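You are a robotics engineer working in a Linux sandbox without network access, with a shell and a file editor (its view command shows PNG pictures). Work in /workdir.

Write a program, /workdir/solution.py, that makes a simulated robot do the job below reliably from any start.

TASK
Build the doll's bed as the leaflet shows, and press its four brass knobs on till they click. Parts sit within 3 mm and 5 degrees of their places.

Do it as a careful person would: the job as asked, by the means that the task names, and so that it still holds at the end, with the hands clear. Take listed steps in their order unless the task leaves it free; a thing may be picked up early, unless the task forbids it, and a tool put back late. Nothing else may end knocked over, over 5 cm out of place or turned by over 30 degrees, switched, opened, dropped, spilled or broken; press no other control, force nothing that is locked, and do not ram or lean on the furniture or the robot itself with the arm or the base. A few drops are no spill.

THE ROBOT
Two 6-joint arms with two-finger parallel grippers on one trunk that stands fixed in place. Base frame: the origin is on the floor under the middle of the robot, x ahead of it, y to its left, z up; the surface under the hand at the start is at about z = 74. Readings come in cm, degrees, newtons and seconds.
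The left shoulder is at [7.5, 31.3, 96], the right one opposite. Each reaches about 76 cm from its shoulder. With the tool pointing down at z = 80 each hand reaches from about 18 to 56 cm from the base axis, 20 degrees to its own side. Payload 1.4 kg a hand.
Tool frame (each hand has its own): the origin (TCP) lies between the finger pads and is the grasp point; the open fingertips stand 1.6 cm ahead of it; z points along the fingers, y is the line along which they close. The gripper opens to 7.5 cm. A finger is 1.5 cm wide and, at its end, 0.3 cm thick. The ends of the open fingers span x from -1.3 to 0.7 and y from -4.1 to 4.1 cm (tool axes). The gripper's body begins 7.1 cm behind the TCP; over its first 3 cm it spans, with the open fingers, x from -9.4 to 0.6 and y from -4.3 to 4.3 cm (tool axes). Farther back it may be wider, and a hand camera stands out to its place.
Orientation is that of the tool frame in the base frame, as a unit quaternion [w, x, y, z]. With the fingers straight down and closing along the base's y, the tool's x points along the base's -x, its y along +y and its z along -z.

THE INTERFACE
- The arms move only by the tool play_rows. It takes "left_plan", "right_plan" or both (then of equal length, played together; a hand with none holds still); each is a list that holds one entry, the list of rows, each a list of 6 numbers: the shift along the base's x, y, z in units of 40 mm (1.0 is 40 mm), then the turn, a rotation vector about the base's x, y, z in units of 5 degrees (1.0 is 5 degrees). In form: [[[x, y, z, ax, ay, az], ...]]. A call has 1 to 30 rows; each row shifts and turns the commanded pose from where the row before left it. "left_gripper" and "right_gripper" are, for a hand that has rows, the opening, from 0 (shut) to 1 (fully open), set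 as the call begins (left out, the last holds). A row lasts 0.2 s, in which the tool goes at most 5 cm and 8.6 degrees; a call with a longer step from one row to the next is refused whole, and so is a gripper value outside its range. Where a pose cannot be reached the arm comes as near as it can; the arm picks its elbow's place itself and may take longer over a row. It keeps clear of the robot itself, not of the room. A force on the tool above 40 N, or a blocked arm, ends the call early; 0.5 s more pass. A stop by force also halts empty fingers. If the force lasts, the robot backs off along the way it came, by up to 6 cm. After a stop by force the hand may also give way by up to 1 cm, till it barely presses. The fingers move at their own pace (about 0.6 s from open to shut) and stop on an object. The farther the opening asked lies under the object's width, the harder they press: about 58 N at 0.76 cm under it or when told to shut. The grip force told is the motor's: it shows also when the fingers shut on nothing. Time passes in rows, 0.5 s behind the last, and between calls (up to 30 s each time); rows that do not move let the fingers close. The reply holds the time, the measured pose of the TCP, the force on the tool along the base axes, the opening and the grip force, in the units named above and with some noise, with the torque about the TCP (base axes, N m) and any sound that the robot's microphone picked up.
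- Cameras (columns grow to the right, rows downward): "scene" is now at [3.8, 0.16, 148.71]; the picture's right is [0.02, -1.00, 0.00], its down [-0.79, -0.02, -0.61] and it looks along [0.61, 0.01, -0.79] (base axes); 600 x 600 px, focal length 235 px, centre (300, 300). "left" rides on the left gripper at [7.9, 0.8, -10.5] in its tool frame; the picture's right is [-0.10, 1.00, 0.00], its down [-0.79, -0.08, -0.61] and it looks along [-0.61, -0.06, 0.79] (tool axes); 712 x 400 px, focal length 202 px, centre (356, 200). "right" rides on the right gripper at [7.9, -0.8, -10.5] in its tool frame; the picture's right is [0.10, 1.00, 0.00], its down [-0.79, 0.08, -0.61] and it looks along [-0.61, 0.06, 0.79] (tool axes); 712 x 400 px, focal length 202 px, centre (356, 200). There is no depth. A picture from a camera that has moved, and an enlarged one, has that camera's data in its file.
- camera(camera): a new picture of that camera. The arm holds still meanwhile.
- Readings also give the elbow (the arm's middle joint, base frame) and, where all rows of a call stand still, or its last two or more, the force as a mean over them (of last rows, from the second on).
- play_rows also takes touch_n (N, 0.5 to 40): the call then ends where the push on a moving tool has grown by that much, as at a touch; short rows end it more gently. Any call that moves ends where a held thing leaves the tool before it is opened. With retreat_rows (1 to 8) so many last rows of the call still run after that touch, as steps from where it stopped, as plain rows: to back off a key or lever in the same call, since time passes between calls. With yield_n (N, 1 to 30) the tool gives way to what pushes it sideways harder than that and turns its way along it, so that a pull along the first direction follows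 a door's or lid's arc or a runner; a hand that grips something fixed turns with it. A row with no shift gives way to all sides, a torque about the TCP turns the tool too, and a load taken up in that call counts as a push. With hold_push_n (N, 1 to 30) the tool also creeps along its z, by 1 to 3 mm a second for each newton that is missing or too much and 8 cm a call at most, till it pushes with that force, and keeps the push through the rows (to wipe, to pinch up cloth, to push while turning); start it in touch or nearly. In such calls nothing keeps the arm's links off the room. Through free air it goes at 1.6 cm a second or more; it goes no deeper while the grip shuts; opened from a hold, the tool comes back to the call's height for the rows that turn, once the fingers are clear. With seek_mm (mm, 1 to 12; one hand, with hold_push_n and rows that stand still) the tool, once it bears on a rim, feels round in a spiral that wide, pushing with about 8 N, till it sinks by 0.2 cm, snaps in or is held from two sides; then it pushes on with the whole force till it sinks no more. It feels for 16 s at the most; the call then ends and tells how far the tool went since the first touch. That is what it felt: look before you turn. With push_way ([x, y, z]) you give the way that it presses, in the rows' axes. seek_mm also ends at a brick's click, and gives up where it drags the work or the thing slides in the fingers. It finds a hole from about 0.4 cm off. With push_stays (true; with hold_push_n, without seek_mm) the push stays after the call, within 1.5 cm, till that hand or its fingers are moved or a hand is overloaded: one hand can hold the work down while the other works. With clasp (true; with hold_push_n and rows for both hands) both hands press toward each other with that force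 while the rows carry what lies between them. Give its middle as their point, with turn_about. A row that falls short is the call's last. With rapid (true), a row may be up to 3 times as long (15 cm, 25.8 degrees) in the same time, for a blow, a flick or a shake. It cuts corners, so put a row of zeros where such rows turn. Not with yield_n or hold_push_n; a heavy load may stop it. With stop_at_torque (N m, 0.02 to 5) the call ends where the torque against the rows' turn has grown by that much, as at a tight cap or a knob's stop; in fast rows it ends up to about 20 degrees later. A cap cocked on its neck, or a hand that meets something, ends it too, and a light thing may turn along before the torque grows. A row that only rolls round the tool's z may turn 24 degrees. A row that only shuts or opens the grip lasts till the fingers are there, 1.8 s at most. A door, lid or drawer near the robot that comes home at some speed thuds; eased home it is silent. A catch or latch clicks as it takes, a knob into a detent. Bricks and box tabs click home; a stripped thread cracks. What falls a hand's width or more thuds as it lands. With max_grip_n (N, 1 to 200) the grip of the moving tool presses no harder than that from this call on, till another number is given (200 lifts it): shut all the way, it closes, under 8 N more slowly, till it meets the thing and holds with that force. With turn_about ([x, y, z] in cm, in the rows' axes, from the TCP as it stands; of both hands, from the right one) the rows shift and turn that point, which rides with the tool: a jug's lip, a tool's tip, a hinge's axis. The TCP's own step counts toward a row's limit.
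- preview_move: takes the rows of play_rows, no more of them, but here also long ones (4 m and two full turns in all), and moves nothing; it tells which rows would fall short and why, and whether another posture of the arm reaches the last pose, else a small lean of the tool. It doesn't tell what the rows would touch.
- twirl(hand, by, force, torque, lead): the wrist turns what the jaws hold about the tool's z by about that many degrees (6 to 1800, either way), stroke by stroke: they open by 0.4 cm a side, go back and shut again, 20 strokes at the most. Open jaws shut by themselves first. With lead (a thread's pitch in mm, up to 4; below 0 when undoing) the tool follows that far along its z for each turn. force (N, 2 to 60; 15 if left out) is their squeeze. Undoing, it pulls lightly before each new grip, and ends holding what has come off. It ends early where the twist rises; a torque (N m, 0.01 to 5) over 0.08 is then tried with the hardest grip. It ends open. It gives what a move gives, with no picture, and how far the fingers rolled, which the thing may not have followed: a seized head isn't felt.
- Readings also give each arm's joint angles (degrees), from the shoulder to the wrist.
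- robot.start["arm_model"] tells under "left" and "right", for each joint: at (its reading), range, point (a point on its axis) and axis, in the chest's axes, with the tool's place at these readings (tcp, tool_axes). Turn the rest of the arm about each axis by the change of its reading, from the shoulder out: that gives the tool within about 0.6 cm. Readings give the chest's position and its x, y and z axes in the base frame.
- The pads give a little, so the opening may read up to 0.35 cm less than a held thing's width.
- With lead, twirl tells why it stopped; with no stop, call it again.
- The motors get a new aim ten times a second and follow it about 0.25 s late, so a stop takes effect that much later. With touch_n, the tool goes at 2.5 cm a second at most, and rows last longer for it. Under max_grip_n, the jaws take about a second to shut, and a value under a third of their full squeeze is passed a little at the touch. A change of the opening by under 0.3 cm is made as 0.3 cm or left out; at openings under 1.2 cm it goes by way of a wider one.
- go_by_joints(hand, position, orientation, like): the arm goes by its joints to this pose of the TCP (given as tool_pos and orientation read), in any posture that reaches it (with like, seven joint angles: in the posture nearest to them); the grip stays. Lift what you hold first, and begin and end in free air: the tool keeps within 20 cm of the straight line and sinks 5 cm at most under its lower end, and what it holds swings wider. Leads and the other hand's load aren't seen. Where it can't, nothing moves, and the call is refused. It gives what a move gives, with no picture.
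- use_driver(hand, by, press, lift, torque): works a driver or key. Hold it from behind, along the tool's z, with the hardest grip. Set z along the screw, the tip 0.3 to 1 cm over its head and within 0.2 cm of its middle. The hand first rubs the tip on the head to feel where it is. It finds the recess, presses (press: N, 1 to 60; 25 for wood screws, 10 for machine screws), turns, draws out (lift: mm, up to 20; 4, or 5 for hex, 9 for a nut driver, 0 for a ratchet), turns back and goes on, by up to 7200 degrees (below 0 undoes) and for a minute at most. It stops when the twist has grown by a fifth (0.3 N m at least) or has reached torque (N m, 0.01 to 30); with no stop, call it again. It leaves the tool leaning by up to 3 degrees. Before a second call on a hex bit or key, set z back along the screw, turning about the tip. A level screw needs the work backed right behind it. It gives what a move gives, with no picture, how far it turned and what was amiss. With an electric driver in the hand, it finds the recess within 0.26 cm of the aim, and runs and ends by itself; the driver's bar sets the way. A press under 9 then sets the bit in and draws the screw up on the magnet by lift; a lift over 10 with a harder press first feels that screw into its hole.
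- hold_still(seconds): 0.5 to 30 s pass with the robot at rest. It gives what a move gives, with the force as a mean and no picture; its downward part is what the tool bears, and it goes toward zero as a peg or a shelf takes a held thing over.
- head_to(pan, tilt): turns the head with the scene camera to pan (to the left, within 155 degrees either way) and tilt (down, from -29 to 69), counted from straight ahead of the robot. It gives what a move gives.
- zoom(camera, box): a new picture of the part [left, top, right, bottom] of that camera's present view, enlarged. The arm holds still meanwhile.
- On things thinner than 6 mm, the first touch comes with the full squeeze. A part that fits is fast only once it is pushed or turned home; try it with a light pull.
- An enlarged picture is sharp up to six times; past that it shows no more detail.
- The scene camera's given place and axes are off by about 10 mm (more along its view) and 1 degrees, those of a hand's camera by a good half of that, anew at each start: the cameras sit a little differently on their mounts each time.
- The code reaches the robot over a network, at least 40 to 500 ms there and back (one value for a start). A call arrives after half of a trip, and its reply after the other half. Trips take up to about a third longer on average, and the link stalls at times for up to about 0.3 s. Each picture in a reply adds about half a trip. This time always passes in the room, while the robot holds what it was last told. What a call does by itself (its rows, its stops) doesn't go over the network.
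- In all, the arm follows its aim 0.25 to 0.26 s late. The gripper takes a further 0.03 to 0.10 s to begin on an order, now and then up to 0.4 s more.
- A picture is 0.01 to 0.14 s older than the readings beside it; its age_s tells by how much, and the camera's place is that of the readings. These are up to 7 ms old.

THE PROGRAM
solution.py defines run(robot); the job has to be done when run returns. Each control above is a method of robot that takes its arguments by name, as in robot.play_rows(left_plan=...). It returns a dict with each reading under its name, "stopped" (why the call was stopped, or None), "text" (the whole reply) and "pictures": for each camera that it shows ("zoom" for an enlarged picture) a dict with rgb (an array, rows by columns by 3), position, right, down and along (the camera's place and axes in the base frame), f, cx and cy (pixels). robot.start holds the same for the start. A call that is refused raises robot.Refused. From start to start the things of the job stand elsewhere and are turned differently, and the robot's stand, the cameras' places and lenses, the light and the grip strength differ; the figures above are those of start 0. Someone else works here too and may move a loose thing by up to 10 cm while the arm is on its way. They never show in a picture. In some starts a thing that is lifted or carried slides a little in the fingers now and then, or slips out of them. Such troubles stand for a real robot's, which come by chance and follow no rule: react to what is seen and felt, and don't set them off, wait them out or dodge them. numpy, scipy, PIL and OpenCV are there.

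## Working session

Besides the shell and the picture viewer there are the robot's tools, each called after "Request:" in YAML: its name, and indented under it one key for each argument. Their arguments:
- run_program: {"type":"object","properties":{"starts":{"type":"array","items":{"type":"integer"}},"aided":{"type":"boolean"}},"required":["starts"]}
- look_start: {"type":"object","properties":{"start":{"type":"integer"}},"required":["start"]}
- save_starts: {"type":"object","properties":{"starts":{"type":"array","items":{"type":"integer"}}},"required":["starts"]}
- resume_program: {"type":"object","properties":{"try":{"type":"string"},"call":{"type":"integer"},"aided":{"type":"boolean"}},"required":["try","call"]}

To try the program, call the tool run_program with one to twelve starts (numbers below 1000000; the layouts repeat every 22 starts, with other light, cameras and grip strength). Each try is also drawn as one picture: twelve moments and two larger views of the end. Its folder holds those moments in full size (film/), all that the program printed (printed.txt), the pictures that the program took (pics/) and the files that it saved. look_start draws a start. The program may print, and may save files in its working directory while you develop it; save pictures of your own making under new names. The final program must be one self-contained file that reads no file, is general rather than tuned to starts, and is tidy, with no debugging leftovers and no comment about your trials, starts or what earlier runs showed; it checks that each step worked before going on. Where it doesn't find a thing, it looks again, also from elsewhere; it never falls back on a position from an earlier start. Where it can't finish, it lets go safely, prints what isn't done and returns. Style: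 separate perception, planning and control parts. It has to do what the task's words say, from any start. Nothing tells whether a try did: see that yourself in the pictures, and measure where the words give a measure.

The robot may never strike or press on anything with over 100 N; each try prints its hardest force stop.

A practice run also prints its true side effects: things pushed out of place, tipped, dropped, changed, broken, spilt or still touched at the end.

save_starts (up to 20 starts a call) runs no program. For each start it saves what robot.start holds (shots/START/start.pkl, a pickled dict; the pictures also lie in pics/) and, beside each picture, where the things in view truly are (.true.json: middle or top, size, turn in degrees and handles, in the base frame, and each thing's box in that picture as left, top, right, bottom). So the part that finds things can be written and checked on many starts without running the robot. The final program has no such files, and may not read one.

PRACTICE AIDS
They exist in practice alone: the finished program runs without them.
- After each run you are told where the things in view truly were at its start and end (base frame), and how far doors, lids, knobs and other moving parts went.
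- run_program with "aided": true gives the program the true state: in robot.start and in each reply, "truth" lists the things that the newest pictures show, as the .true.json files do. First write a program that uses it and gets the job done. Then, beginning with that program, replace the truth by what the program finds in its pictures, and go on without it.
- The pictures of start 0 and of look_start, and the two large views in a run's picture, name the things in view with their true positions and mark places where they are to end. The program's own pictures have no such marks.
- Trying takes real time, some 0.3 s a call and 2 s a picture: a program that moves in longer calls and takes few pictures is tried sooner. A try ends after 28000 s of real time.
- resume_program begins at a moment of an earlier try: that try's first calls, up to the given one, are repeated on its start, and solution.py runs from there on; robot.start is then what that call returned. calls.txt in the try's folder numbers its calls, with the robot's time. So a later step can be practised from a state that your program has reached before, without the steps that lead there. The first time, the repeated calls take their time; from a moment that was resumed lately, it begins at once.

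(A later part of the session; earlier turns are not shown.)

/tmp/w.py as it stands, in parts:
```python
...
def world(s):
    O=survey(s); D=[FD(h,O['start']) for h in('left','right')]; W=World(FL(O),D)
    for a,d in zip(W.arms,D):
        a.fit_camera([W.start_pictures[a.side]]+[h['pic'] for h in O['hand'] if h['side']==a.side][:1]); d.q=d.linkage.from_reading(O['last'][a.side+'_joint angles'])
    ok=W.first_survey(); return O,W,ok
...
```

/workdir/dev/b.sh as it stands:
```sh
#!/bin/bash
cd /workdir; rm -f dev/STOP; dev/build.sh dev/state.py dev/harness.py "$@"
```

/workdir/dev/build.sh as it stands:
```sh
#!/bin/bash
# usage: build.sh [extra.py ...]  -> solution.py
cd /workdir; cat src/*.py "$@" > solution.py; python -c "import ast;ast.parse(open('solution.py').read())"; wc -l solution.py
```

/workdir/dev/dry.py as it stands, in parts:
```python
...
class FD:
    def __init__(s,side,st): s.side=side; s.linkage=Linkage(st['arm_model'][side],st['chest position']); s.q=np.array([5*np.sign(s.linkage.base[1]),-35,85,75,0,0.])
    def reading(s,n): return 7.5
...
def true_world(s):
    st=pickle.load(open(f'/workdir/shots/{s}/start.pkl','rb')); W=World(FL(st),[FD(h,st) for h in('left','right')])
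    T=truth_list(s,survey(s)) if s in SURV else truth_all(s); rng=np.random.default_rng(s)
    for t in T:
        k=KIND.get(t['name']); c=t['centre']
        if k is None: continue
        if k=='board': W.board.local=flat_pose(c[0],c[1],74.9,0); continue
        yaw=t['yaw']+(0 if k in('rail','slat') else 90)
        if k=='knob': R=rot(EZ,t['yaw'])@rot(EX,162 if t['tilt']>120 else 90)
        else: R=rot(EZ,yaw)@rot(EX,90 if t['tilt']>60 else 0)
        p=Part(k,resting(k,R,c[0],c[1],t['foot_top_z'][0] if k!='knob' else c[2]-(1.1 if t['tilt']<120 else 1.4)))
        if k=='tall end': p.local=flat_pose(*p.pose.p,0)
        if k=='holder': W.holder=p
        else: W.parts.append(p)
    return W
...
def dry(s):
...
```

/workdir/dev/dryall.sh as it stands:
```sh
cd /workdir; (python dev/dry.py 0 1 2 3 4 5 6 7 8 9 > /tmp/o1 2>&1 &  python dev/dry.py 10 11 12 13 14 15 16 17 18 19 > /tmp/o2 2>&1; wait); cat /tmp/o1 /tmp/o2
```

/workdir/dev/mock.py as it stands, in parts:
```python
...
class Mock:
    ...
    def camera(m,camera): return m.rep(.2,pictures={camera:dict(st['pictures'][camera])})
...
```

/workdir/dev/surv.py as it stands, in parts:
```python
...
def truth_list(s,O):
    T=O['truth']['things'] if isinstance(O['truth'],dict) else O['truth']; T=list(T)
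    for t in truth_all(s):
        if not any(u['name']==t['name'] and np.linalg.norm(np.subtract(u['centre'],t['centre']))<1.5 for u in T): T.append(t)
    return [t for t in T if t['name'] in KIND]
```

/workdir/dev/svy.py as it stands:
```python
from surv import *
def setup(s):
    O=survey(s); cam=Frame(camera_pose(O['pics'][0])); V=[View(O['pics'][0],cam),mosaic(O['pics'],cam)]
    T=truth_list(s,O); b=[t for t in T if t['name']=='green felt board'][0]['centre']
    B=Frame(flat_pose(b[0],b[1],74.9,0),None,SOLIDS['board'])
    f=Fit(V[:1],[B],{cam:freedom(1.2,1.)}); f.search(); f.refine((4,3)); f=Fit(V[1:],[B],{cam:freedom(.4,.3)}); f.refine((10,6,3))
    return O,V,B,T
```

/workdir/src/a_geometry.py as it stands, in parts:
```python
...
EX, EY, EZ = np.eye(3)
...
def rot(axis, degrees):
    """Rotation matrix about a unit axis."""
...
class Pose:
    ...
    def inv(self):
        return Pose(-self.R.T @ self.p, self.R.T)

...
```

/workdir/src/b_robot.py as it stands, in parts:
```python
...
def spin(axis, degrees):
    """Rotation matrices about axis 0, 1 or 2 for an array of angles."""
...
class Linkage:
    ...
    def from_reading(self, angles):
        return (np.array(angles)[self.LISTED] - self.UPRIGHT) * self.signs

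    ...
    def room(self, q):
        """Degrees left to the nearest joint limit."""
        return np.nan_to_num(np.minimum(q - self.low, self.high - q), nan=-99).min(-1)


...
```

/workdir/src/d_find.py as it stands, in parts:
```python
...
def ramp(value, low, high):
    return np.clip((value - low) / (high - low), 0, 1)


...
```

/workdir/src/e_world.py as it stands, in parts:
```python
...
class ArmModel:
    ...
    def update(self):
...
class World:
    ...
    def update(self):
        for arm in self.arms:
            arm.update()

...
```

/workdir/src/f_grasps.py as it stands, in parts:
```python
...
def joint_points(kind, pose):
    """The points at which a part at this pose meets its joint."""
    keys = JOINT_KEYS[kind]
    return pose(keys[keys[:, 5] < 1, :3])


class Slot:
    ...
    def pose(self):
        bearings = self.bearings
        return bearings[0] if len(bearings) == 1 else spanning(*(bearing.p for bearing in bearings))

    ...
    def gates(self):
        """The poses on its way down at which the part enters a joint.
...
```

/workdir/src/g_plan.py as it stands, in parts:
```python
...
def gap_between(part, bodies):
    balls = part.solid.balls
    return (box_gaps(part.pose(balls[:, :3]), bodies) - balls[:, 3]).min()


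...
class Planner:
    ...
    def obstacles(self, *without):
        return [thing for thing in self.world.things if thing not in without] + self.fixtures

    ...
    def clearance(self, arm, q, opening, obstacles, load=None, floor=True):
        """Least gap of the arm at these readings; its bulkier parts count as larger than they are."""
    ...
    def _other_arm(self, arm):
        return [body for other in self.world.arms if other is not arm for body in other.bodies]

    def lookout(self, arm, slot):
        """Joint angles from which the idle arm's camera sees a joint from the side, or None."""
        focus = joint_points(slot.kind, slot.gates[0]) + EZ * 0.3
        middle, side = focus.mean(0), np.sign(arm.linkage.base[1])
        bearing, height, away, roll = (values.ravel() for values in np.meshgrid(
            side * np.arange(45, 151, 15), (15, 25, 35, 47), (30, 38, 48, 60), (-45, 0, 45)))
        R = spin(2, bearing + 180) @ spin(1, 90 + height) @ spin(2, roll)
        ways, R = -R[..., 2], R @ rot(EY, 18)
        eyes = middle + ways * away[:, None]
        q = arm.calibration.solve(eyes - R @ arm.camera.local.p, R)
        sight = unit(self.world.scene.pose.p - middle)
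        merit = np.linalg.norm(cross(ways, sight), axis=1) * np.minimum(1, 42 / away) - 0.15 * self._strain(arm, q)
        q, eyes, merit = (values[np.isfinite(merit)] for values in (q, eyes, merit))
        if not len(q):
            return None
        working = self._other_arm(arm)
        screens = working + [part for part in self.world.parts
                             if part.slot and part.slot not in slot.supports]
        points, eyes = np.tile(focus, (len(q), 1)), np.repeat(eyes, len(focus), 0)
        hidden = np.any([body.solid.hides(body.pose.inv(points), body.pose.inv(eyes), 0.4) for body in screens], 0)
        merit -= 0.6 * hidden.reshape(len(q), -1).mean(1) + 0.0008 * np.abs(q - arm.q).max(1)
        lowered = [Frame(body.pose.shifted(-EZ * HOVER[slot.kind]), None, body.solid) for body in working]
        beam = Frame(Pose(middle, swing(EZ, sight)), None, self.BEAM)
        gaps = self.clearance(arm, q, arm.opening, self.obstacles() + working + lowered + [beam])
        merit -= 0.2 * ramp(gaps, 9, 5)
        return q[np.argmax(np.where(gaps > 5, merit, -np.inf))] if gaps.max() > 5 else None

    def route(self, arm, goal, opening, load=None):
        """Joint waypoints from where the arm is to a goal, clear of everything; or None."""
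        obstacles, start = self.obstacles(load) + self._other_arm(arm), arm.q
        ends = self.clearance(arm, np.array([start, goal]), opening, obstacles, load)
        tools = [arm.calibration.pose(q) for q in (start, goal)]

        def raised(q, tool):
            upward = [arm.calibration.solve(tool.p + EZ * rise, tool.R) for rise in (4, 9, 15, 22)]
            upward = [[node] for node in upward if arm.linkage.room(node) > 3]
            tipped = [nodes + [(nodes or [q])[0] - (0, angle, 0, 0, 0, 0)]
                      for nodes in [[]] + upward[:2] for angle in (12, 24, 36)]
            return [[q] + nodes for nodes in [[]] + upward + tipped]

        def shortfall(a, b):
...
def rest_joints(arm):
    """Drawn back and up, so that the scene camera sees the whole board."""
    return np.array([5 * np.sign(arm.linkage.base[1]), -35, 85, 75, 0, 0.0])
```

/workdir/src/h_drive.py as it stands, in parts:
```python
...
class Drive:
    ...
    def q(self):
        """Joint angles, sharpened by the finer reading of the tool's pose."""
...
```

```bash
cd /workdir && python - <<'E'
p='src/g_plan.py'; s=open(p).read()
s=s.replace("""        gaps = self.clearance(arm, q, arm.opening, self.obstacles() + working + lowered + [beam])
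        merit -= 0.2 * ramp(gaps, 9, 5)
        return q[np.argmax(np.where(gaps > 5, merit, -np.inf))] if gaps.max() > 5 else None""","""        rooms = [self.clearance(arm, q, arm.opening, bodies, floor=False)
                 for bodies in (self.obstacles(), working + lowered, [beam])]
        merit -= 0.2 * ramp(rooms[1], 9, 5) + 0.3 * ramp(rooms[2], 3, -2)
        clear = (rooms[0] > 3) & (rooms[1] > 5) & (rooms[2] > -2)
        return q[clear][np.argmax(merit[clear])] if clear.any() else None""")
open(p,'w').write(s)
E
cat dev/harness.py | head -80; cat dev/ev.sh dev/seg.sh; bash dev/dryall.sh
```

```text
class Stop(BaseException): pass
H=dict(n=0,pics=0,depth=0,t0=time.time(),limit=1e9,job=None,fits=0)
def log(*a):
    j=H['job']; t=j.world.link.readings['time'] if j else 0
    H['log'].write(f"{H['n']:4d} {t:6.1f} "+' '*H['depth']+' '.join(f'{x:.2f}' if isinstance(x,float) else str(x) for x in a)+'\n'); H['log'].flush()
def rec(**k): pickle.dump(dict(n=H['n'],**k),H['rec']); H['rec'].flush()
def fp(p): return f'({p.p[0]:.2f},{p.p[1]:.2f},{p.p[2]:.2f} y{p.yaw:.1f} t{p.tilt:.1f})'
def hook(cls,name,before=None,after=None):
    old=getattr(cls,name)
    def new(self,*a,**k):
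        c=before(self,*a,**k) if before else None
        H['depth']+=1
        try: r=old(self,*a,**k)
        finally: H['depth']-=1
        if after: after(self,c,r,*a,**k)
        return r
    setattr(cls,name,new)
def install():
    np.set_printoptions(precision=2,suppress=True,linewidth=250)
    H['log']=open('log.txt','w'); H['rec']=open('rec.pkl','wb')
    def call_b(s,name,**k):
        if s.readings['time']>H['limit'] or os.path.exists('/workdir/dev/STOP'): raise Stop()
    def call_a(s,c,r,name,**k):
        H['n']+=1
        odd=[l for l in r['text'].split('\n') if not l.startswith(('time','left_','right_','chest','head pan','left joints','right joints','stops so far')) and l.strip()]
        if name in('camera','zoom'):
            for p in r['pictures'].values(): p['rgb']=np.ascontiguousarray(p['rgb']); H.setdefault('ids',{})[id(p['rgb'])]=(H['pics'],{q:v for q,v in p.items() if q!='rgb'}); H['pics']+=1
            odd=[l for l in odd if 'ound' in l or 'hear' in l]
        if odd or r['stopped']: log('!!',name,r['stopped'],' | '.join(odd)[:300])
    hook(Link,'call',call_b,call_a)
    def fol_a(s,c,r,path,*a,**k):
        rec(t='move',side=s.side,q0=c[0],lead=c[1],goal=path[-1],prev=path[-3:],rows=len(path),q=s.q,F=s.reading('contact_force'),T=s.reading('wrist_torque'))
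        log('mv',s.side[0],len(path),'d',path[-1]-c[0],'e',s.q-path[-1])
    hook(Drive,'follow',lambda s,*a,**k:(s.q,dict(zip((1,-1),s.leads(a[0][-1])))),fol_a)
    hook(Drive,'grip',None,lambda s,c,r,o:log('grip',float(o),'->',s.reading('width')))
    def tag(f):
        W=H['job'].world
        return 'bed' if f is W.bed else W.parts.index(f) if f in W.parts else None
    def vtag(v):
        W=H['job'].world; cams={id(W.scene):'scene',**{id(a.camera):a.side for a in W.arms}}
        return (cams[id(v.camera)],*H['ids'].get(id(v.rgb),(None,None)))
    def fit_b(s,views,suspects=None):
        s.update(); return snap(H['job']),{f:f.pose for f in [*(suspects or {}),*[a.tool for a in s.arms if any(v.camera is a.camera for v in views)]]},{tag(f):b for f,b in (suspects or {}).items()},list(s.parts),time.process_time(),{f:f.local for f in suspects or {}}
    def fit_a(s,c,r,views,suspects=None):
        rec(t='fit',k=H['fits'],before=c[0],after=snap(H['job']),views=[vtag(v) for v in views],arm=vtag(views[0])[0],suspects=c[2]); 
        o=f"FIT#{H['fits']} v{len(views)} q{r.quality():.2f}"; H['fits']+=1
        for f,p in c[1].items():
            g=c[5][f].gap_to(f.local) if f in c[5] else p.gap_to(f.pose)
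            o+=f" | {getattr(f,'kind','bed' if f is s.bed else 'tool')} {g[0]:.2f},{g[1]:.1f}"+(f" q{r.quality(f):.2f}/{r.seen(f)} {fp(f.pose)}" if f.solid else '')
        poor=[f'{p.kind}{fp(p.pose)}q{r.quality(p):.2f}/{r.seen(p)}' for p in s.parts if r.seen(p)>=10 and r.quality(p)<.4]; S=H['job'].planner.slots
        if s.bed in (suspects or {}) and S[0].part: o+=' | T'+fp(S[0].part.pose)+(f' S{S[1].pose.inv(S[1].part.pose.p)[:2]} {wrap(S[1].part.pose.yaw-S[0].part.pose.yaw,180):.1f}' if S[1].part else '')
        log(o,('POOR '+str(poor)) if poor else '',f'{time.process_time()-c[4]:.1f}s')
    hook(World,'forget',lambda s,p:log('FORGET',p.kind,fp(p.pose)))
    hook(World,'survey',lambda s:log('SURVEY'))
    hook(Planner,'lookout',None,lambda s,c,r,*a:log('lookout',r))
    def play_a(s,c,r,aims,opening=None):
        if H.get('pressing') and opening is None and len(aims)<=3 and not H.get('infollow'): log('bear lead',s.aim-s.q,'dq',s.q-H['pressing'][0],'F',s.reading('contact_force'),r)
    hook(Drive,'play',None,play_a)
    hook(Drive,'bearing_down',lambda s,q,n:(H.update(pressing=[q]),log('newtons',n)))
    hook(Drive,'grip',lambda s,o:H.update(pressing=None))
    hook(World,'fit',fit_b,fit_a)
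    def truth(kind=None):
        T=H['job'].world.link.readings.get('truth') or []; T=T['things'] if isinstance(T,dict) else T
        return T
    def near_truth(part):
        T=[t for t in truth() if part.family in t['name']]
        if not T: return ''
        t=min(T,key=lambda t:norm(np.array(t['centre'])-part.middle)); return f"T{t['centre']} y{t['yaw']} t{t['tilt']} d{np.array(t['centre'])-part.middle}"
    H['near_truth']=near_truth
    def insp_a(s,c,r,part,arm):
        g=c.gap_to(nearest_twin(part.kind,part.pose,c)); log('inspect',r,part.kind,fp(part.pose),f'moved {g[0]:.2f},{g[1]:.0f}',near_truth(part)); rec(t='inspect',after=snap(H['job']),pics=H['pics'])
    hook(World,'inspect',lambda s,part,arm:part.pose,insp_a)
    hook(World,'confirm',None,lambda s,c,r,part,slot,arm:log('CONFIRM',r,slot.name,fp(part.pose),'slot',fp(slot.pose),near_truth(part)))
    hook(World,'find_missing',lambda s,*a,**k:list(s.parts),lambda s,c,r,*a,**k:len(c)!=len(s.parts) and log('found',[p.kind+fp(p.pose) for p in s.parts if p not in c]))
    hook(Hand,'steer',lambda s,b,g,k,above=0.,**kw:log('steer',s._miss(b,g,k,above)[1].round(1)),lambda s,c,r,b,g,k,above=0.,**kw:r and log('steered',r,s._miss(b,g,k,above)[1].round(1)))
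    def study_a(s,c,r,slot):
        p=s.load; G=[s._gate(slot,k) for k in range(len(slot.gates))]; log('study off',*[((joint_points(p.kind,p.pose)-joint_points(p.kind,g))@g.R).ravel() for g in G],near_truth(p),*[near_truth(u.part) for u in slot.supports])
    hook(Hand,'_study',None,study_a)
    hook(Hand,'_enter',None,lambda s,c,r,*a:log('ENTER',r))
#!/bin/bash
# ev.sh RUN [FROM TO] : events only
awk -v a=${2:-0} -v b=${3:-99999} '$1>=a && $1<=b' /workdir/runs/$1/log.txt | grep -E "SETBACK|MOVE|CONFIRM|FORGET|!!|END|ENTER|PRESS |SQUARE|found|lookout None|Error" | sed 's/  */ /g; s/^ //; s/ slot (.*T\[/ T[/; s/ d\[.*//; s/ rough False//; s/\(\.[0-9]\)[0-9]/\1/g; s/ t0\.0)/)/g; s/,74\.9 / /g' | cut -d' ' -f1,3- | awk '{ if ($2=="ENTER") {e=e substr($3,1,1)} else { if (e!="") printf "%s ", e; e=""; print } }' | cut -c1-${4:-125}
#!/bin/bash
# seg.sh RUN FROM TO : compact log
awk -v a=$2 -v b=$3 '$1>=a && $1<=b' /workdir/runs/$1/log.txt | sed 's/  */ /g; s/\[ /[/g; s/ \]/]/g; s/ | T(.*//; s/ \(T\[[^]]*\] y[^ ]* t[^ ]*\) d\[[^]]*\]/ \1/g; s/0\.\([0-9]\)/.\1/g; s/-0\. /0 /g; s/ 0\. / 0 /g;s/ 0\. / 0 /g; s/\[0\. /[0 /g;s/ -\?0\.\]/ 0]/g' | cut -d' ' -f2,4- | cut -c1-${4:-150}
0 n15 y-5 4s ckR5 ckR5 ckR5 eL1 eR2 _L4 rR1 rL2!L sL1 sL3!L sL2!L sL1!L _L5 sL1!L pR1 pR0 _R7 kR3/1 kR1/0 _R4 kR1/0 _R5 kR1/0 = 23 12s
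1 n15 y-6 4s ckR4 ckR6 eL2 eR1 _L5 rR2 rL3 sL1 _L6 sR3 sL1 sL2 sL9~ pR2 pR1 _R6 kR3/5 kR2/1 kR2/0 kR1/0 = 20 12s
2 n15 y-7 4s ckR4 ckR3 ckR5 ckR5 eL2 eR2 _L5 rR2 rL3!L sL1 _L5 sR2 sL1 sL2!L sL3 pR2 pR0 kR3/5 kR1/1 kR1/0 kR1/0 = 21 12s
3 n15 y0 4s csL4 csL6 ckR4 ckR4 eL2 eR3 _L5 rR2 rL2 sL1 sL2 sL1 sL1 sL6~ pR2 pR1 _R5 kR3/2 kR1/2 kR2/0 kR1/0 = 21 12s
4 n15 y-12 4s csR4 ckR6 eL2 eR1 rR2 rL3 sR1 _L3 sR1 sL1 sL3 sL2 pR1 pR0 _R5 kR3/3 kR1/0 _R5 kR1/0 _R6 kR1/0 = 21 14s
5 n15 y6 3s csL5 ckR5 ckR5 eL1 eL2 rL2 rL1!L sL1 sL1!L sL1 sL1!L sL2 pL4 pR1 kR3/0 kR1/1 kR2!L/0 _L6 kL1!L/0 = 19 10s
6 n15 y2 4s csL10~ ckR7 ckR5 eL1 eR2 rL2 rL6~!L sL1 sL1!L sL1 sL1!L sL1!L pR2 pR0 kR3/1 _R4 kR1/1 _R5 kR2!L/0 _R7 kR1/0 = 21 12s
7 n15 y-6 4s csL4 ckR6 ckR5 eL1 eR1 rR1 rL2 sL1 sL3 sL1 sL1 sL6~ pR1 pR0 kR3/2 kR1/0 _R4 kR1!L/0 _R5 kR1/0 = 20 11s
8 n14 y-18 3s csR3 ckR5 ckR6 ckR7 eR2 eR1 rR1 rR1 sL1 sR1 sL2 sR3 sL6~ pR1 pR1 kR3/3 kR1/0 kR2/0 = 18 11s
9 n15 y0 4s csL5 ckR7~ ckR4 eL2 eR1 _L5 rR2 rL2!L sL1 sL2!L sL1 sL1 sL2 pR2 pR1 _R6 kR3/2 _R4 kR1/2 _R4 kR1/0 _R5 kR1/0 = 23 13s
10 n15 y-12 3s ceR4 ckR5 ckR7 eL2 eR1 rR2 rL3 sL1 _L4 sR1 sL1 _L5 sR2 sL5~ pR1 pR0 kR3/3 kR1/0 _R5 kR1/0 _R6 kR1/0 = 22 13s
11 n15 y0 3s ckL6 ckL5 ckR6 ckR4 eL1 eR3 rL3 rL1!L sL1 sL1!L sL1 sL1!L sL6~!L pR2!L pR0 kR3/1 kR1/0 kL1!L/0 kL1!L/0 = 19 10s
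12 n15 y-8 4s csL6 ckR9~ ckR7 ckL5 eL2 eR1 _L5 rR1 rL4 sL1 _L5 sR2 sL1 sL2 sL9~ pR2 pR0 kL3/5 kR1/1 kR2/0 _R3 kR1/0 = 22 13s
13 n15 y-12 4s csR3 ckL5 ckR8 ckR8~ eL2 eR1 rR2 rL3 sL1 sR0 sL1 sL3!L sL5~ pR1 pR0 kL2/3 kR1/0 kR1/0 _R5 kR1/0 = 20 14s
14 n15 y2 3s csL4 ckR5 ckR5 eL2 eR2 _L5 rR2 rL2!L sL1 sL1!L sL1 sL1 sL2 pR3 pR1 kR4/2 kR1/2 _R4 kR1/0 _R4 kR0/0 = 21 10s
15 n15 y-15 4s csL8~ csL8 ckR7~ ckR5 ckR6 eL2 eR1 rR1 rR2 sL1 _L3 sR1 sL1 _L4 sR2 sL6~ pR1 pR0 _R6 kL2/3 kR1/0 _R5 kR1/0 kR1/0 = 24 15s
16 n14 y-16 3s ckR4 ckR4 ckR6 eR2 eR1 rR1 rR1 sL1 sR2 sL1 _L4 sR1 sL6~ pR1 pR1 kR3/3 kR1/0 kR3!L/0 = 18 10s
17 n15 y-2 4s ckR4 ckR3 eL2 eR2 _L5 rR2 rL2 sL1 sL2 sL1 sL1 sL2 pR2 pR0 kR3/3 kR1/1 kR2/0 _R3 kR1/0 = 19 10s
18 n15 y2 4s csL6 ckR3 ckR5 eL2 eR2 _L5 rR2 rL2 sL1 sL1 sL1 sL1 sL6~ pR3 pR1 kR3/2 kR1/2 kR1/0 _R5 kR1/0 = 20 11s
19 n15 y0 4s ckR4 ckR4 ckR5 eL2 eR2 _L5 rR2 _L5!R2 rL1!L sL1 sL2!L sL1 sL2 sL6~ pR2 pR1 kR3/2 _R4 kR1/2 kR2!L/0 _R5 kR1/0 = 22 12s
```

```bash
cd /workdir && python - <<'E'
p='src/g_plan.py'; s=open(p).read()
s=s.replace("""        bearing, height, away, roll = (values.ravel() for values in np.meshgrid(
            side * np.arange(45, 151, 15), (15, 25, 35, 47), (30, 38, 48, 60), (-45, 0, 45)))
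        R = spin(2, bearing + 180) @ spin(1, 90 + height) @ spin(2, roll)
        ways, R = -R[..., 2], R @ rot(EY, 18)
""","""        bearing, height, away, roll, askance = (values.ravel() for values in np.meshgrid(
            side * np.arange(45, 151, 15), (15, 25, 35, 47), (30, 38, 48, 60), (-45, 0, 45), (-30, 0, 30)))
        R = spin(2, bearing + 180) @ spin(1, 90 + height) @ spin(2, roll)
        ways, R = -R[..., 2], R @ spin(0, askance) @ rot(EY, 18)
""")
open(p,'w').write(s)
E
cat > /tmp/t8.py <<'E'
import sys; sys.path.insert(0,'/workdir/dev')
import dry as D
from dry import *
orig=Planner.lookout
def lk(self,arm,slot):
    t=time.time(); q=orig(self,arm,slot); t=time.time()-t
    if q is not None:
        cam=arm.calibration.pose(q)@arm.camera.local; m=joint_points(slot.kind,slot.gates[0]).mean(0); v=cam.inv(m)
        print(slot.name,arm.side,q.round(),(cam.p-m).round(),(v[:2]/v[2]*202+(356,200)).round(),f'{t:.2f}s')
    else: print(slot.name,None)
    return q
Planner.lookout=lk
dry(11);dry(0)
E
python /tmp/t8.py
```

```text
short end left [-19.  21.  98.  47.  50.  87.] [24. 24. 16.] [259. 352.] 0.09s
far rail right [-15. -49. 114.  63. -35. -33.] [-14. -25.   8.] [446. 347.] 0.01s
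near rail right [ 70. -50.  97.  77.  18. -55.] [  0. -20.  22.] [448. 348.] 0.00s
slat 5 right [-12. -15. 100.  64. -53. -62.] [ -0. -29.   8.] [446. 347.] 0.01s
slat 1 None
slat 4 right [-23. -37. 112.  70. -51. -56.] [ -8. -28.   8.] [446. 347.] 0.01s
slat 2 right [ -1. -42.  94.  79. -18. -31.] [-14. -24.  13.] [446. 347.] 0.00s
slat 3 right [ -9. -28.  90.  77. -34. -49.] [ -7. -26.  13.] [446. 347.] 0.00s
tall panel left [ -9. -53. 102.  80.  10.  24.] [-22.  38.  21.] [259. 352.] 0.02s
short panel left [-17.   1. 104.  45.  54.  63.] [18. 32. 10.] [259. 352.] 0.06s
far knob of the tall end left [ 14. -13.  95.  71.  46.  71.] [ 0. 34. 16.] [259. 352.] 0.03s
far knob of the short end left [-13.  21.  79.  55.  55.  68.] [18. 32. 10.] [259. 352.] 0.06s
near knob of the tall end right [ 55. -40.  86.  76.  11.  -2.] [ -8. -28.   8.] [446. 347.] 0.01s
near knob of the short end None
11 n15 y0 3s ckL6 ckL5 ckR6 ckR4 eL1 eR3 rL3 rL1 sL1 sL1!L sL1 sL1 sL6~ pR2 pR0 kR3/1 kR1/0 kL1/0 kL1!L/0 = 19 8s
short end left [-22.  30.  82.  50.  49.  83.] [24. 24. 16.] [259. 353.] 0.09s
far rail left [  0.  -1. 116.  37.  55.  66.] [ 9. 35. 10.] [259. 353.] 0.06s
near rail None
slat 5 right [-27. -35. 110.  74. -53. -61.] [ -7. -28.   8.] [443. 346.] 0.01s
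slat 1 None
slat 4 right [-13. -26.  88.  80. -37. -53.] [ -7. -26.  13.] [443. 346.] 0.00s
slat 2 None
slat 3 right [-10. -41.  93.  82. -25. -38.] [-14. -24.  13.] [443. 346.] 0.00s
tall panel left [ 22. -49. 124.  69.  50.  55.] [-9. 35. 10.] [259. 353.] 0.02s
short panel left [-19.   9.  96.  43.  52.  59.] [18. 32. 10.] [259. 353.] 0.06s
far knob of the tall end left [ 22.  -8. 100.  69.  57.  77.] [ 0. 37. 10.] [259. 353.] 0.03s
far knob of the short end left [-15.  30.  66.  56.  54.  65.] [18. 32. 10.] [259. 353.] 0.06s
near knob of the tall end left [ 15. -51. 126.  77.  55.  65.] [ 0. 29.  8.] [259. 352.] 0.01s
near knob of the short end left [-40. -45. 127.  54.  40.  33.] [ 0. 37. 10.] [395. 342.] 0.06s
0 n15 y-5 3s ckR5 ckR5 ckR5 eL1 eR2 _L4 rR1 rL2!L sL1 sL3!L sL2 sL1!L _L5 sL1 pR1 pR0 _R7 kR3/1 kR1/0 _R4 kR1/0 _R5 kR1/0 = 23 10s
```

```bash
cd /workdir && python - <<'E'
p='dev/dry.py'; s=open(p).read()
s=s.replace("s.q=np.array([5*np.sign(s.linkage.base[1]),-35,85,75,0,0.])","s.q=s.linkage.from_reading(st[side+'_joint angles'])")
s=s.replace("    T=truth_list(","    for a in W.arms: a.drive.q=rest_joints(a)\n    W.update()\n    T=truth_list(")
open(p,'w').write(s)
E
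python /tmp/t8.py
```

```text
short end left [-18.  52.  55.  44.  44.  68.] [17. 30. 16.] [243. 137.] 0.11s
far rail right [ -6.  21. 102.  19. -49. -53.] [ -0. -37.  10.] [469. 137.] 0.07s
near rail right [ -9. -16. 137.  51. -57. -80.] [-10. -35.  10.] [350. 126.] 0.07s
slat 5 right [  9.  26.  97.  13. -70. -96.] [ 17. -30.  16.] [470. 138.] 0.09s
slat 1 right [-26.  -3. 132.  18. -52. -59.] [-10. -35.  10.] [469. 137.] 0.06s
slat 4 right [  1.   9. 122.   6. -45. -45.] [ -0. -37.  10.] [469. 137.] 0.09s
slat 2 right [ -7.  39.  67.  71. -32. -42.] [ -0. -34.  16.] [468. 138.] 0.07s
slat 3 right [  2.  25.  84.  44. -45. -70.] [  9. -33.  16.] [469. 137.] 0.08s
tall panel left [ 34.  -0. 105.  53.  56.  72.] [-9. 35. 10.] [243. 137.] 0.03s
short panel left [-12.  26.  84.  29.  48.  49.] [10. 35. 10.] [243. 137.] 0.09s
far knob of the tall end left [27. 14. 89. 46. 53. 61.] [-10.  35.  10.] [243. 137.] 0.04s
far knob of the short end left [ -7.  25. 105. -28.  63.  58.] [ 9. 35. 10.] [242. 138.] 0.08s
near knob of the tall end right [ 27.  26.  79.  35. -48. -49.] [ 14. -25.   8.] [469. 137.] 0.08s
near knob of the short end right [-23.   9. 113.  57. -41. -43.] [ -8. -28.   8.] [467. 137.] 0.04s
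11 n15 y0 2s ckL6 ckL5 ckR6 ckR4 eL1 eR3 rL3 rL1 sL1 sL1 sL1 sL1 sL6~ pR2 pR0 kR3/1 kR1/0 kL1/0 kL1/0 = 19 9s
short end left [-24.  57.  46.  44.  42.  61.] [17. 30. 16.] [243. 138.] 0.12s
far rail left [ -1.  20. 105.  12.  45.  46.] [ 0. 37. 10.] [243. 137.] 0.09s
near rail right [-22.  12. 117.  48. -41. -41.] [-10. -35.  10.] [468. 137.] 0.06s
slat 5 right [  1.   6. 125.  -7. -65. -84.] [  9. -33.  16.] [471. 138.] 0.09s
slat 1 right [-31.  34.  87.  64. -41. -54.] [-10. -35.  10.] [468. 137.] 0.05s
slat 4 right [ -7.   8. 120.  10. -71. -99.] [  9. -33.  16.] [471. 138.] 0.09s
slat 2 right [-19.  22.  92.  60. -31. -38.] [ -9. -33.  16.] [468. 138.] 0.07s
slat 3 right [-16. -11. 140.  -2. -67. -88.] [ -0. -34.  16.] [471. 138.] 0.07s
tall panel left [21. 14. 89. 57. 57. 75.] [ 0. 37. 10.] [243. 137.] 0.04s
short panel left [-15.  31.  97. -21.  70.  62.] [18. 32. 10.] [241. 138.] 0.10s
far knob of the tall end left [17. 32. 62. 60. 56. 69.] [ 0. 37. 10.] [243. 137.] 0.05s
far knob of the short end left [-14.  28. 102. -30.  56.  55.] [10. 35. 10.] [241. 138.] 0.09s
near knob of the tall end left [10. 19. 90. 70. 41. 45.] [ 0. 29.  8.] [245. 137.] 0.04s
near knob of the short end left [-23.  33.  71.  39.  50.  55.] [18. 32. 10.] [243. 137.] 0.11s
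0 n15 y-5 3s ckR5 ckR5 ckR5 eL1 eR2 _L4 rR1 rL2 sL1 sL3 sL2 sL1 _L5 sL1 pR1 pR0 _R7 kR3/1 kR1/0 _R4 kR1/0 _R5 kR1/0 = 23 12s
```

```bash
cd /workdir && python - <<'E'
p='src/g_plan.py'; s=open(p).read()
s=s.replace("""        bearing, height, away, roll, askance = (values.ravel() for values in np.meshgrid(
            side * np.arange(45, 151, 15), (15, 25, 35, 47), (30, 38, 48, 60), (-45, 0, 45), (-30, 0, 30)))
        R = spin(2, bearing + 180) @ spin(1, 90 + height) @ spin(2, roll)
        ways, R = -R[..., 2], R @ spin(0, askance) @ rot(EY, 18)
""","""        bearing, height, away, roll = (values.ravel() for values in np.meshgrid(
            side * np.arange(45, 151, 15), (15, 25, 35, 47), (30, 38, 48, 60), (-45, 0, 45)))
        R = spin(2, bearing + 180) @ spin(1, 90 + height) @ spin(2, roll)
        ways, R = -R[..., 2], R @ rot(EY, 18)
""")
open(p,'w').write(s)
E
bash dev/dryall.sh | grep -E '!|FAIL|LOOP|NO'; cat dev/cfg.json; dev/b.sh; python dev/mock.py 3 2>&1 | tail -5
```

```text
3 n15 y0 4s csL4 csL6 ckR4 ckR4 eL2 eR3 _L5 rR2 rL2 sL1 sL2 sL1 sL1 sL6~ pR2!LR pR1 _R5 kR3/2 kR1/2 kR2/0 kR1/0 = 21 11s
9 n15 y0 3s csL5 ckR7~ ckR4 eL2 eR1 _L5 rR2 rL2 sL1 sL2 sL1 sL1 sL2 pR2!LR pR1 _R6 kR3/2 _R4 kR1/2 _R4 kR1/0 _R5 kR1/0 = 23 12s
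11 n15 y0 3s ckL6 ckL5 ckR6 ckR4 eL1 eR3 rL3 rL1 sL1 sL1 sL1 sL1 sL6~ pR2!LR pR0 kR3/1 kR1/0 kL1/0 kL1/0 = 19 10s
14 n15 y2 3s csL4 ckR5 ckR5 eL2 eR2 _L5 rR2 rL2 sL1 sL1 sL1 sL1 sL2 pR3!LR pR1 kR4/2 kR1/2 _R4 kR1/0 _R4 kR0/0 = 21 9s
16 n14 y-16 2s ckR4 ckR4 ckR6 eR2 eR1 rR1 rR1 sL1 sR2 sL1 _L4 sR1 sL6~ pR1 pR1 kR3/3 kR1/0 kR3!L/0 = 18 8s
19 n15 y0 4s ckR4 ckR4 ckR5 eL2 eR2 _L5 rR2 _L5!R2 rL1 sL1 sL2 sL1 sL2 sL6~ pR2!LR pR1 kR3/2 _R4 kR1/2 kR2/0 _R5 kR1/0 = 22 11s
{"setbacks":3}
2883 solution.py
undone [] calls 1327 pics 561 real 23 cpu 25
```

```bash
cd /workdir && cat > /tmp/t9.py <<'E'
import sys; sys.path.insert(0,'/workdir/dev')
from dry import *
orig=Planner.route
def rt(self,arm,goal,opening,load=None):
    t=time.time(); r=orig(self,arm,goal,opening,load)
    if not r:
        obs=self.obstacles(load); oth=self._other_arm(arm); qs=np.linspace(arm.q,goal,12)
        print('NOROUTE',arm.side,arm.q.round(),goal.round(),f'{time.time()-t:.1f}s',arm.linkage.room(goal))
        print('  obs',self.clearance(arm,qs,opening,obs[:-2],load).round(1)); print('  keep',self.clearance(arm,qs,opening,obs[-2:-1],load,False).round(1)); print('  trunk',self.clearance(arm,qs,opening,obs[-1:],load,False).round(1)); print('  other',self.clearance(arm,qs,opening,oth,load,False).round(1))
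        print('  other q',[a.q.round() for a in self.world.arms], arm.calibration.pose(goal).p, load and load.pose.p)
    return r
Planner.route=rt
dry(19);dry(3)
E
python /tmp/t9.py
```

```text
NOROUTE left [ 1. 61. 51. 39.  4.  6.] [ -6.  16. 127.   7.  -1.  -2.] 0.2s 47.86040674613079
  obs [4.5 5.1 5.8 6.4 6.7 6.8 6.8 6.7 6.6 6.4 6.  5.6]
  keep [-1.  -1.  -1.  -1.  -1.  -1.  -1.   0.7  3.   5.4  7.9 10.4]
  trunk [ 4.6  5.3  6.1  6.8  7.5  8.2  8.9  9.5 10.1 10.6 10.1  7.5]
  other [42. 42. 42. 42. 42. 42. 42. 42. 42. 42. 42. 42.]
  other q [array([ 1., 61., 51., 39.,  4.,  6.]), array([ -5., -35.,  85.,  75.,   0.,   0.])] [42.77 26.25 82.39] [69.8 30.2 79.9]
NOROUTE left [  5. -35.  85.  75.   0.   0.] [20. 23. 87. 78. 62. 50.] 0.1s 9.912587198006861
  obs [24.3 21.8 19.6 17.5 15.7 14.2 12.9 12.  11.4 11.2 11.2 11.5]
  keep [42.  42.  42.  42.  41.5 38.3 35.4 32.8 30.6 28.7 27.2 26.1]
  trunk [ 9.1  9.9 10.6 11.1 11.5 11.8 12.  12.  11.9 11.6 11.2 10.7]
  other [ 5.5  3.7  2.   0.6 -0.4  0.4  1.9  3.7  5.2  5.3  5.6  6.4]
  other q [array([  5., -35.,  85.,  75.,   0.,   0.]), array([62., 42., 51., 46., 51., 41.])] [40.49 28.7  99.81] None
19 n15 y0 3s ckR4 ckR4 ckR5 eL2 eR2 _L5 rR2 _L5!R2 rL1 sL1 sL2 sL1 sL2 sL6~ pR2!LR pR1 kR3/2 _R4 kR1/2 kR2/0 _R5 kR1/0 = 22 10s
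NOROUTE left [  5. -35.  85.  75.   0.   0.] [20. 23. 87. 78. 62. 50.] 0.1s 9.871570077664913
  obs [24.3 21.8 19.6 17.5 15.7 14.2 12.9 12.  11.4 11.2 11.2 11.5]
  keep [42.  42.  42.  42.  41.5 38.3 35.4 32.8 30.6 28.7 27.2 26. ]
  trunk [ 9.1  9.9 10.6 11.1 11.5 11.8 12.  12.  11.9 11.6 11.2 10.7]
  other [ 5.5  3.7  2.   0.6 -0.4  0.4  2.   3.7  5.2  5.3  5.6  6.5]
  other q [array([  5., -35.,  85.,  75.,   0.,   0.]), array([62., 42., 51., 46., 51., 41.])] [40.55 28.71 99.81] None
3 n15 y0 4s csL4 csL6 ckR4 ckR4 eL2 eR3 _L5 rR2 rL2 sL1 sL2 sL1 sL1 sL6~ pR2!LR pR1 _R5 kR3/2 kR1/2 kR2/0 kR1/0 = 21 11s
```

```bash
cd /workdir && python - <<'E'
p='src/g_plan.py'; s=open(p).read()
s=s.replace("""            return [[q] + nodes for nodes in [[]] + upward + tipped]
""","""            outward = [[q + (angle * np.sign(arm.linkage.base[1]), 0, 0, 0, 0, 0)] for angle in (15, 30)]
            return [[q] + nodes for nodes in [[]] + upward + tipped + outward]
""")
s=s.replace("""        obstacles, start = self.obstacles(load) + self._other_arm(arm), arm.q
""","""        overhung = self.fixtures[:load is not None and gap_between(load, self.fixtures[:1]) < 0.5]
        obstacles = [body for body in self.obstacles(load) if body not in overhung] + self._other_arm(arm)
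        start = arm.q
""")
open(p,'w').write(s)
E
sed -i 's/overhung = self.fixtures\[:load is not None and gap_between(load, self.fixtures\[:1\]) < 0.5\]/overhung = [body for body in self.fixtures[:1] if load is not None and gap_between(load, [body]) < 0.5]/' src/g_plan.py; python /tmp/t9.py; cat dev/state.py | head -40; sed -n 80,140p dev/harness.py
```

```text
19 n15 y0 3s ckR4 ckR4 ckR5 eL2 eR2 _L5 rR2 _L5 rL1 sL1 sL2 sL1 sL2 sL6~ pR2 pR1 kR3/2 _R4 kR1/2 kR2/0 _R5 kR1/0 = 22 10s
3 n15 y0 4s csL4 csL6 ckR4 ckR4 eL2 eR3 _L5 rR2 rL2 sL1 sL2 sL1 sL1 sL6~ pR2 pR1 _R5 kR3/2 kR1/2 kR2/0 kR1/0 = 21 12s
import pickle,time,traceback,os,json,glob
def _P(p): return (p.p.copy(),p.R.copy())
def snap(job):
    W=job.world; tags={id(W.bed):'bed',**{id(a.tool):a.side for a in W.arms},**{id(p):k for k,p in enumerate(W.parts)}}
    def part(p): return dict(kind=p.kind,local=_P(p.local),parent=tags.get(id(p.parent)),doubt=p.doubt)
    idx=lambda p: W.parts.index(p) if p in W.parts else None
    cams={id(W.scene):'scene',**{id(a.camera):a.side for a in W.arms}}
    S=job.planner.slots
    return dict(scene=_P(W.scene.local),board=_P(W.board.local),bed=_P(W.bed.local),felt={cams[id(k)]:v for k,v in W.felt.items()},
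        readings={k:v for k,v in W.link.readings.items() if k not in('pictures','arm_model')},clicked=[S.index(s) for s in job.clicked],
        arms=[dict(cam=_P(a.camera.local),x=a.calibration.x.copy(),P=a.calibration.P.copy(),at=a.calibration.looked_at.copy(),aim=a.drive.aim.copy(),adrift=a.drive.adrift,lead=(a.drive.lasting.copy(),a.drive.passing.copy(),a.drive.learnt_at.copy()),
                   load=idx(job.hands[a].load),grasp=job.hands[a].grasp and (_P(job.hands[a].grasp.local),job.hands[a].grasp.width)) for a in W.arms],
        parts=[part(p) for p in W.parts],holder=W.holder and part(W.holder),site=S and _P(S[0].pose@Pose((0,-END_SPACING/2,0))),slots=[idx(s.part) for s in S])
def restore(job,s,readings=True):
    W=job.world; cams={'scene':W.scene,**{a.side:a.camera for a in W.arms}}
    def part(d):
        p=Part(d['kind'],Pose(*d['local'])); p.doubt=d['doubt']; return p
    W.scene.local,W.board.local,W.bed.local=(Pose(*s[k]) for k in('scene','board','bed')); W.felt={cams[k]:v for k,v in s['felt'].items()}
    if readings: W.link.readings={**W.link.readings,**s['readings']}
    W.parts=[part(d) for d in s['parts']]; W.holder=s['holder'] and part(s['holder'])
    tags={'bed':W.bed,None:None,**{a.side:a.tool for a in W.arms},**dict(enumerate(W.parts))}
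    for p,d in zip(W.parts,s['parts']): p.parent=tags[d['parent']]
    for a,d in zip(W.arms,s['arms']):
        a.camera.local=Pose(*d['cam']); c=a.calibration; c.x,c.P,c.looked_at=d['x'].copy(),d['P'].copy(),d['at'].copy(); a.drive.aim=d['aim']; a.drive.adrift=d.get('adrift',False)
        if isinstance(d['lead'],tuple): a.drive.lasting,a.drive.passing,a.drive.learnt_at=d['lead']
        h=job.hands[a]; h.load=None if d['load'] is None else W.parts[d['load']]; h.grasp=d['grasp'] and Grasp(Pose(*d['grasp'][0]),d['grasp'][1],0)
    if s['site']:
        job.planner.slots=bed_slots(Pose(*s['site']))
        for sl,k in zip(job.planner.slots,s['slots']):
            if k is not None: sl.part=W.parts[k]; sl.part.slot=sl
        job.clicked={job.planner.slots[k] for k in s.get('clicked',[])}
    W.update()
class FakeRobot:
    Refused=RuntimeError
    def __init__(s,st): s.start=st
def records(d):
    out=[]
    with open(d+'/rec.pkl','rb') as f:
        while True:
            try: out.append(pickle.load(f))
    hook(Hand,'_enter',None,lambda s,c,r,*a:log('ENTER',r))
    hook(Hand,'_roomiest',None,lambda s,c,r,*a:log('room',float(r[0]),float(r[1])))
    for n in('fill','square','press','take_stock'): hook(Job,n,lambda s,*a,n=n:(rec(t='step',state=snap(s)),log('----',n,*[x.name for x in a])))
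    hook(Job,'move',lambda s,c,slot:log('MOVE',c.part.kind,fp(c.part.pose),'->',slot.name if c.settled is None else 'park',fp(c.release),c.arm.side,f'cost {c.cost:.1f} rough {c.grasp.rough} lean {np.degrees(np.arccos(-c.pick.R[2,2])):.0f}'))
    hook(Hand,'press',lambda s,c:log('PRESS',fp(c.part.pose),c.arm.side,f'lean {np.degrees(np.arccos(-c.pick.R[2,2])):.0f}'),lambda s,c,r,*a:log('PRESSED',s.world.link.clicks))
    hook(Hand,'square',lambda s,c,slot:log('SQUARE',c.part.kind,c.arm.side,float(skew(slot))))
    oi=Setback.__init__
    def init(s,*a): oi(s,*a); log('SETBACK',*a)
    Setback.__init__=init
    globals()['print']=lambda *a:None
def layout_of(st):
    best=[]
    for k in range(20):
        d=json.load(open('/workdir/dev/layouts.json'))[str(k)]; best.append((norm(np.array(d)-np.r_[st['left_tool_pos'],st['right_tool_pos'],st['head pan, tilt']]),k))
    return min(best)
def run(robot):
    import builtins
    install(); cfg=json.load(open('/workdir/dev/cfg.json')); H['limit']=cfg.get('limit',1e9); out=''
    try:
        if cfg.get('resume'):
            d,n=cfg['resume']; d='/workdir/runs/'+d; st=pickle.load(open(d+'/start.pkl','rb')); now=dict(robot.start)
            job=Job(FakeRobot(st)); job.world.link.robot=robot; H['job']=job; H['n']=n
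            restore(job,[r for r in records(d) if r['t']=='step' and r['n']==n][-1]['state']); job.prepare=lambda:None
        else:
            st=dict(robot.start); job=H['job']=Job(robot)
        pickle.dump(st,open('start.pkl','wb')); H['layout']=layout_of(st)[1]; log('cwd',os.getcwd(),layout_of(st))
        out=experiment(job,cfg)
    except Stop: out='stopped'
    except Exception: log(traceback.format_exc()); out=traceback.format_exc()[-200:]
    rec(t='end',state=snap(H['job'])); log('END',out)
    builtins.print(out,f"calls {H['n']} pics {H['pics']} real {time.time()-H['t0']:.0f} cpu {time.process_time():.0f}")
def experiment(job,cfg):
    Job.SETBACKS=cfg.get('setbacks',Job.SETBACKS)
    job.build(); job.withdraw(); return f'undone {job.undone()[:2]}'
```

```bash
cd /workdir && echo '{"setbacks":3,"limit":2400}' > dev/cfg.json && rm -f dev/STOP && dev/b.sh && python dev/mock.py 10 2>&1 | tail -3 && cp -r src bak/src_1500
```

```text
2886 solution.py
undone ["the far knob of the tall end hasn't clicked"] calls 1394 pics 652 real 31 cpu 32
```

```bash
cd /workdir && cat dev/mock.py | tail -60; ls /tmp/mock* 2>/dev/null | head
```

```text
"""Runs solution.py (with harness) on a kinematic mock with blind, trusting perception."""
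import sys,os; sys.path.insert(0,'/workdir/dev')
import dry as D, numpy as np, pickle, json
s=int(sys.argv[1]); os.makedirs('/tmp/mock',exist_ok=True); os.chdir('/tmp/mock')
G={'__name__':'sol'}; exec(compile(open('/workdir/solution.py').read(),'/workdir/solution.py','exec'),G); globals().update(G)
st=pickle.load(open(f'/workdir/shots/{s}/start.pkl','rb')); rng=np.random.default_rng(0)
class Mock:
    Refused=RuntimeError
    def __init__(m):
        m.start=st; m.r={k:v for k,v in st.items() if k not in('pictures','arm_model')}; m.L={h:Linkage(st['arm_model'][h],st['chest position']) for h in('left','right')}
        m.q={h:L.from_reading(st[h+'_joint angles']) for h,L in m.L.items()}; m.cmd={h:m.L[h].pose(m.q[h]) for h in m.L}
    def to(m,h,pose):
        m.cmd[h]=pose; a=m.L[h].solve(pose.p,pose.R); assert np.isfinite(a).all(),'unreachable aim'
        F=Drive.FRICTION+rng.normal(size=6)*Drive.SCATTER*.7; a=a-Drive.DROOP; m.q[h]=np.clip(m.q[h],a-F,a+F)
    def rep(m,dt,**k):
        m.r['time']+=dt
        for h,L in m.L.items():
            p=L.pose(m.q[h]); x,y,z,w=Rotation.from_matrix(p.R).as_quat(); a=np.zeros(7); a[L.LISTED]=m.q[h]*L.signs+L.UPRIGHT
            m.r.update({h+'_tool_pos':p.p.round(2),h+'_orientation':[w,x,y,z],h+'_joint angles':a.round(1)})
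        return {**m.r,'text':'','stopped':None,**k}
    def go_by_joints(m,hand,position,orientation):
        w,x,y,z=orientation; m.to(hand,Pose(position,Rotation.from_quat([x,y,z,w]).as_matrix())); return m.rep(1)
    def play_rows(m,**k):
        h='left' if 'left_plan' in k else 'right'; rows=k[h+'_plan'][0]; assert len(rows)<=30
        for r in np.array(rows):
            assert norm(r[:3])*4<=5 and norm(r[3:])*5<=8.6,r
            m.to(h,Pose(m.cmd[h].p+r[:3]*4,rot_vec(np.radians(r[3:]*5))@m.cmd[h].R))
        if h+'_gripper' in k: m.r[h+'_width']=k[h+'_gripper']*7.5 or m.width
        return m.rep(.2*len(rows)+.7,text='heard: snap' if m.pressing else '')
    def camera(m,camera): return m.rep(.2,pictures={camera:dict(st['pictures'][camera])})
    def zoom(m,camera,box):
        p=dict(st['pictures'][camera]); H_,W_=p['rgb'].shape[:2]; assert 0<=box[0]<box[2]<=W_ and 0<=box[1]<box[3]<=H_,box
        z=W_/(box[2]-box[0]); p.update(f=p['f']*z,cx=(p['cx']-box[0])*z,cy=(p['cy']-box[1])*z); return m.rep(.2,pictures={'zoom':p})
M=Mock(); M.pressing=False; M.last=np.zeros(6)
Fit.quality=lambda s,b=None:1.; Fit.search=lambda s,**k:1.
def refine(s,r=None): s.covariance=np.eye(len(s.x))*.1; return s
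Fit.refine=refine; Finder.identify=Finder.weigh=lambda s,k,p,*a:(1.,p); Finder.find=lambda *a,**k:[]; G['felt_colour']=lambda *a:np.zeros(3)
def first_survey(W):
    T=D.true_world(s); W.board.local=Pose(T.board.pose.p,T.board.pose.R); W.parts=[Part(p.kind,Pose(p.pose.p,p.pose.R)) for p in T.parts]; W.holder=Part('holder',Pose(T.holder.pose.p,T.holder.pose.R)); return True
World.first_survey=first_survey; World.survey=lambda W:None
oc=Hand._close_on
def cl(h,part,grasp,pick): M.width=grasp.width; oc(h,part,grasp,pick)
Hand._close_on=cl
ob=Drive.bearing_down
def bd(d,q,n): M.pressing=n>12; return ob(d,q,n)*0
Drive.bearing_down=bd; og=Drive.grip
def gr(d,o): M.pressing=False; return og(d,o)
Drive.grip=gr; op=Hand.press
def pr(h,c): M.width=2.2; op(h,c)
Hand.press=pr; oc2=World.confirm
def cf(W,part,slot,arm):
    r=oc2(W,part,slot,arm)
    if slot.name in('slat 5','far knob of the short end') and r: e=H['job'].planner.slots[1].part; e.local=e.local@Pose((.3,0,0))
    return r
World.confirm=cf
G['run'](M)
log.txt
rec.pkl
start.pkl
```

```bash
cd /workdir && grep -n -E "SETBACK|PRESS|MOVE knob" /tmp/mock/log.txt | cut -c1-170 | tail -20
```

```text
429: 385  443.5   SETBACK the near rail doesn't go in
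935: 878  958.8   SETBACK something keeps the fingers from the slat
1115:1047 1151.6  MOVE knob (35.49,-51.83,76.00 y-49.1 t90.0) -> far knob of the tall end (49.95,1.50,93.16 y30.0 t0.0) right cost 2.6 rough False lean 30
1173:1105 1222.9  PRESS (49.95,1.50,93.16 y0.0 t0.0) left lean 27
1184:1115 1236.9   SETBACK something keeps the fingers from the knob
1189:1116 1242.0  PRESS (49.95,1.50,93.16 y0.0 t0.0) left lean 27
1201:1127 1256.9   SETBACK something keeps the fingers from the knob
1206:1128 1261.8  PRESS (49.95,1.50,93.16 y0.0 t0.0) left lean 27
1218:1139 1276.7   SETBACK something keeps the fingers from the knob
1223:1140 1281.6  MOVE knob (32.92,-41.03,76.00 y-42.0 t90.0) -> far knob of the short end (49.90,-25.52,89.16 y29.9 t0.0) right cost 0.9 rough False lean 30
1268:1185 1335.8  PRESS (50.20,-25.52,89.16 y-0.1 t0.0) right lean 10
1295:1204 1360.2  PRESSED 2
1328:1232 1381.5  MOVE knob (29.50,-34.18,75.30 y-137.0 t90.0) -> park (33.02,-50.87,76.00 y16.1 t90.0) right cost 4.9 rough False lean 21
1354:1249 1409.4  MOVE knob (33.02,-50.87,76.00 y-28.9 t90.0) -> near knob of the tall end (32.85,1.50,93.16 y45.0 t0.0) right cost 1.1 rough False lean 15
1396:1291 1462.7  PRESS (32.85,1.50,93.16 y0.0 t0.0) left lean 10
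1423:1310 1489.1  PRESSED 4
1426:1313 1489.7  MOVE knob (61.82,-27.30,76.00 y177.0 t90.0) -> park (33.51,-51.31,76.00 y-113.9 t90.0) right cost 5.9 rough False lean 15
1465:1340 1535.9  MOVE knob (33.51,-51.31,76.00 y-158.9 t90.0) -> near knob of the short end (32.88,-25.49,89.16 y134.9 t0.0) right cost 1.0 rough False lean 45
1502:1377 1579.7  PRESS (32.88,-25.49,89.16 y-0.1 t0.0) right lean 10
1521:1390 1599.1  PRESSED 6
```

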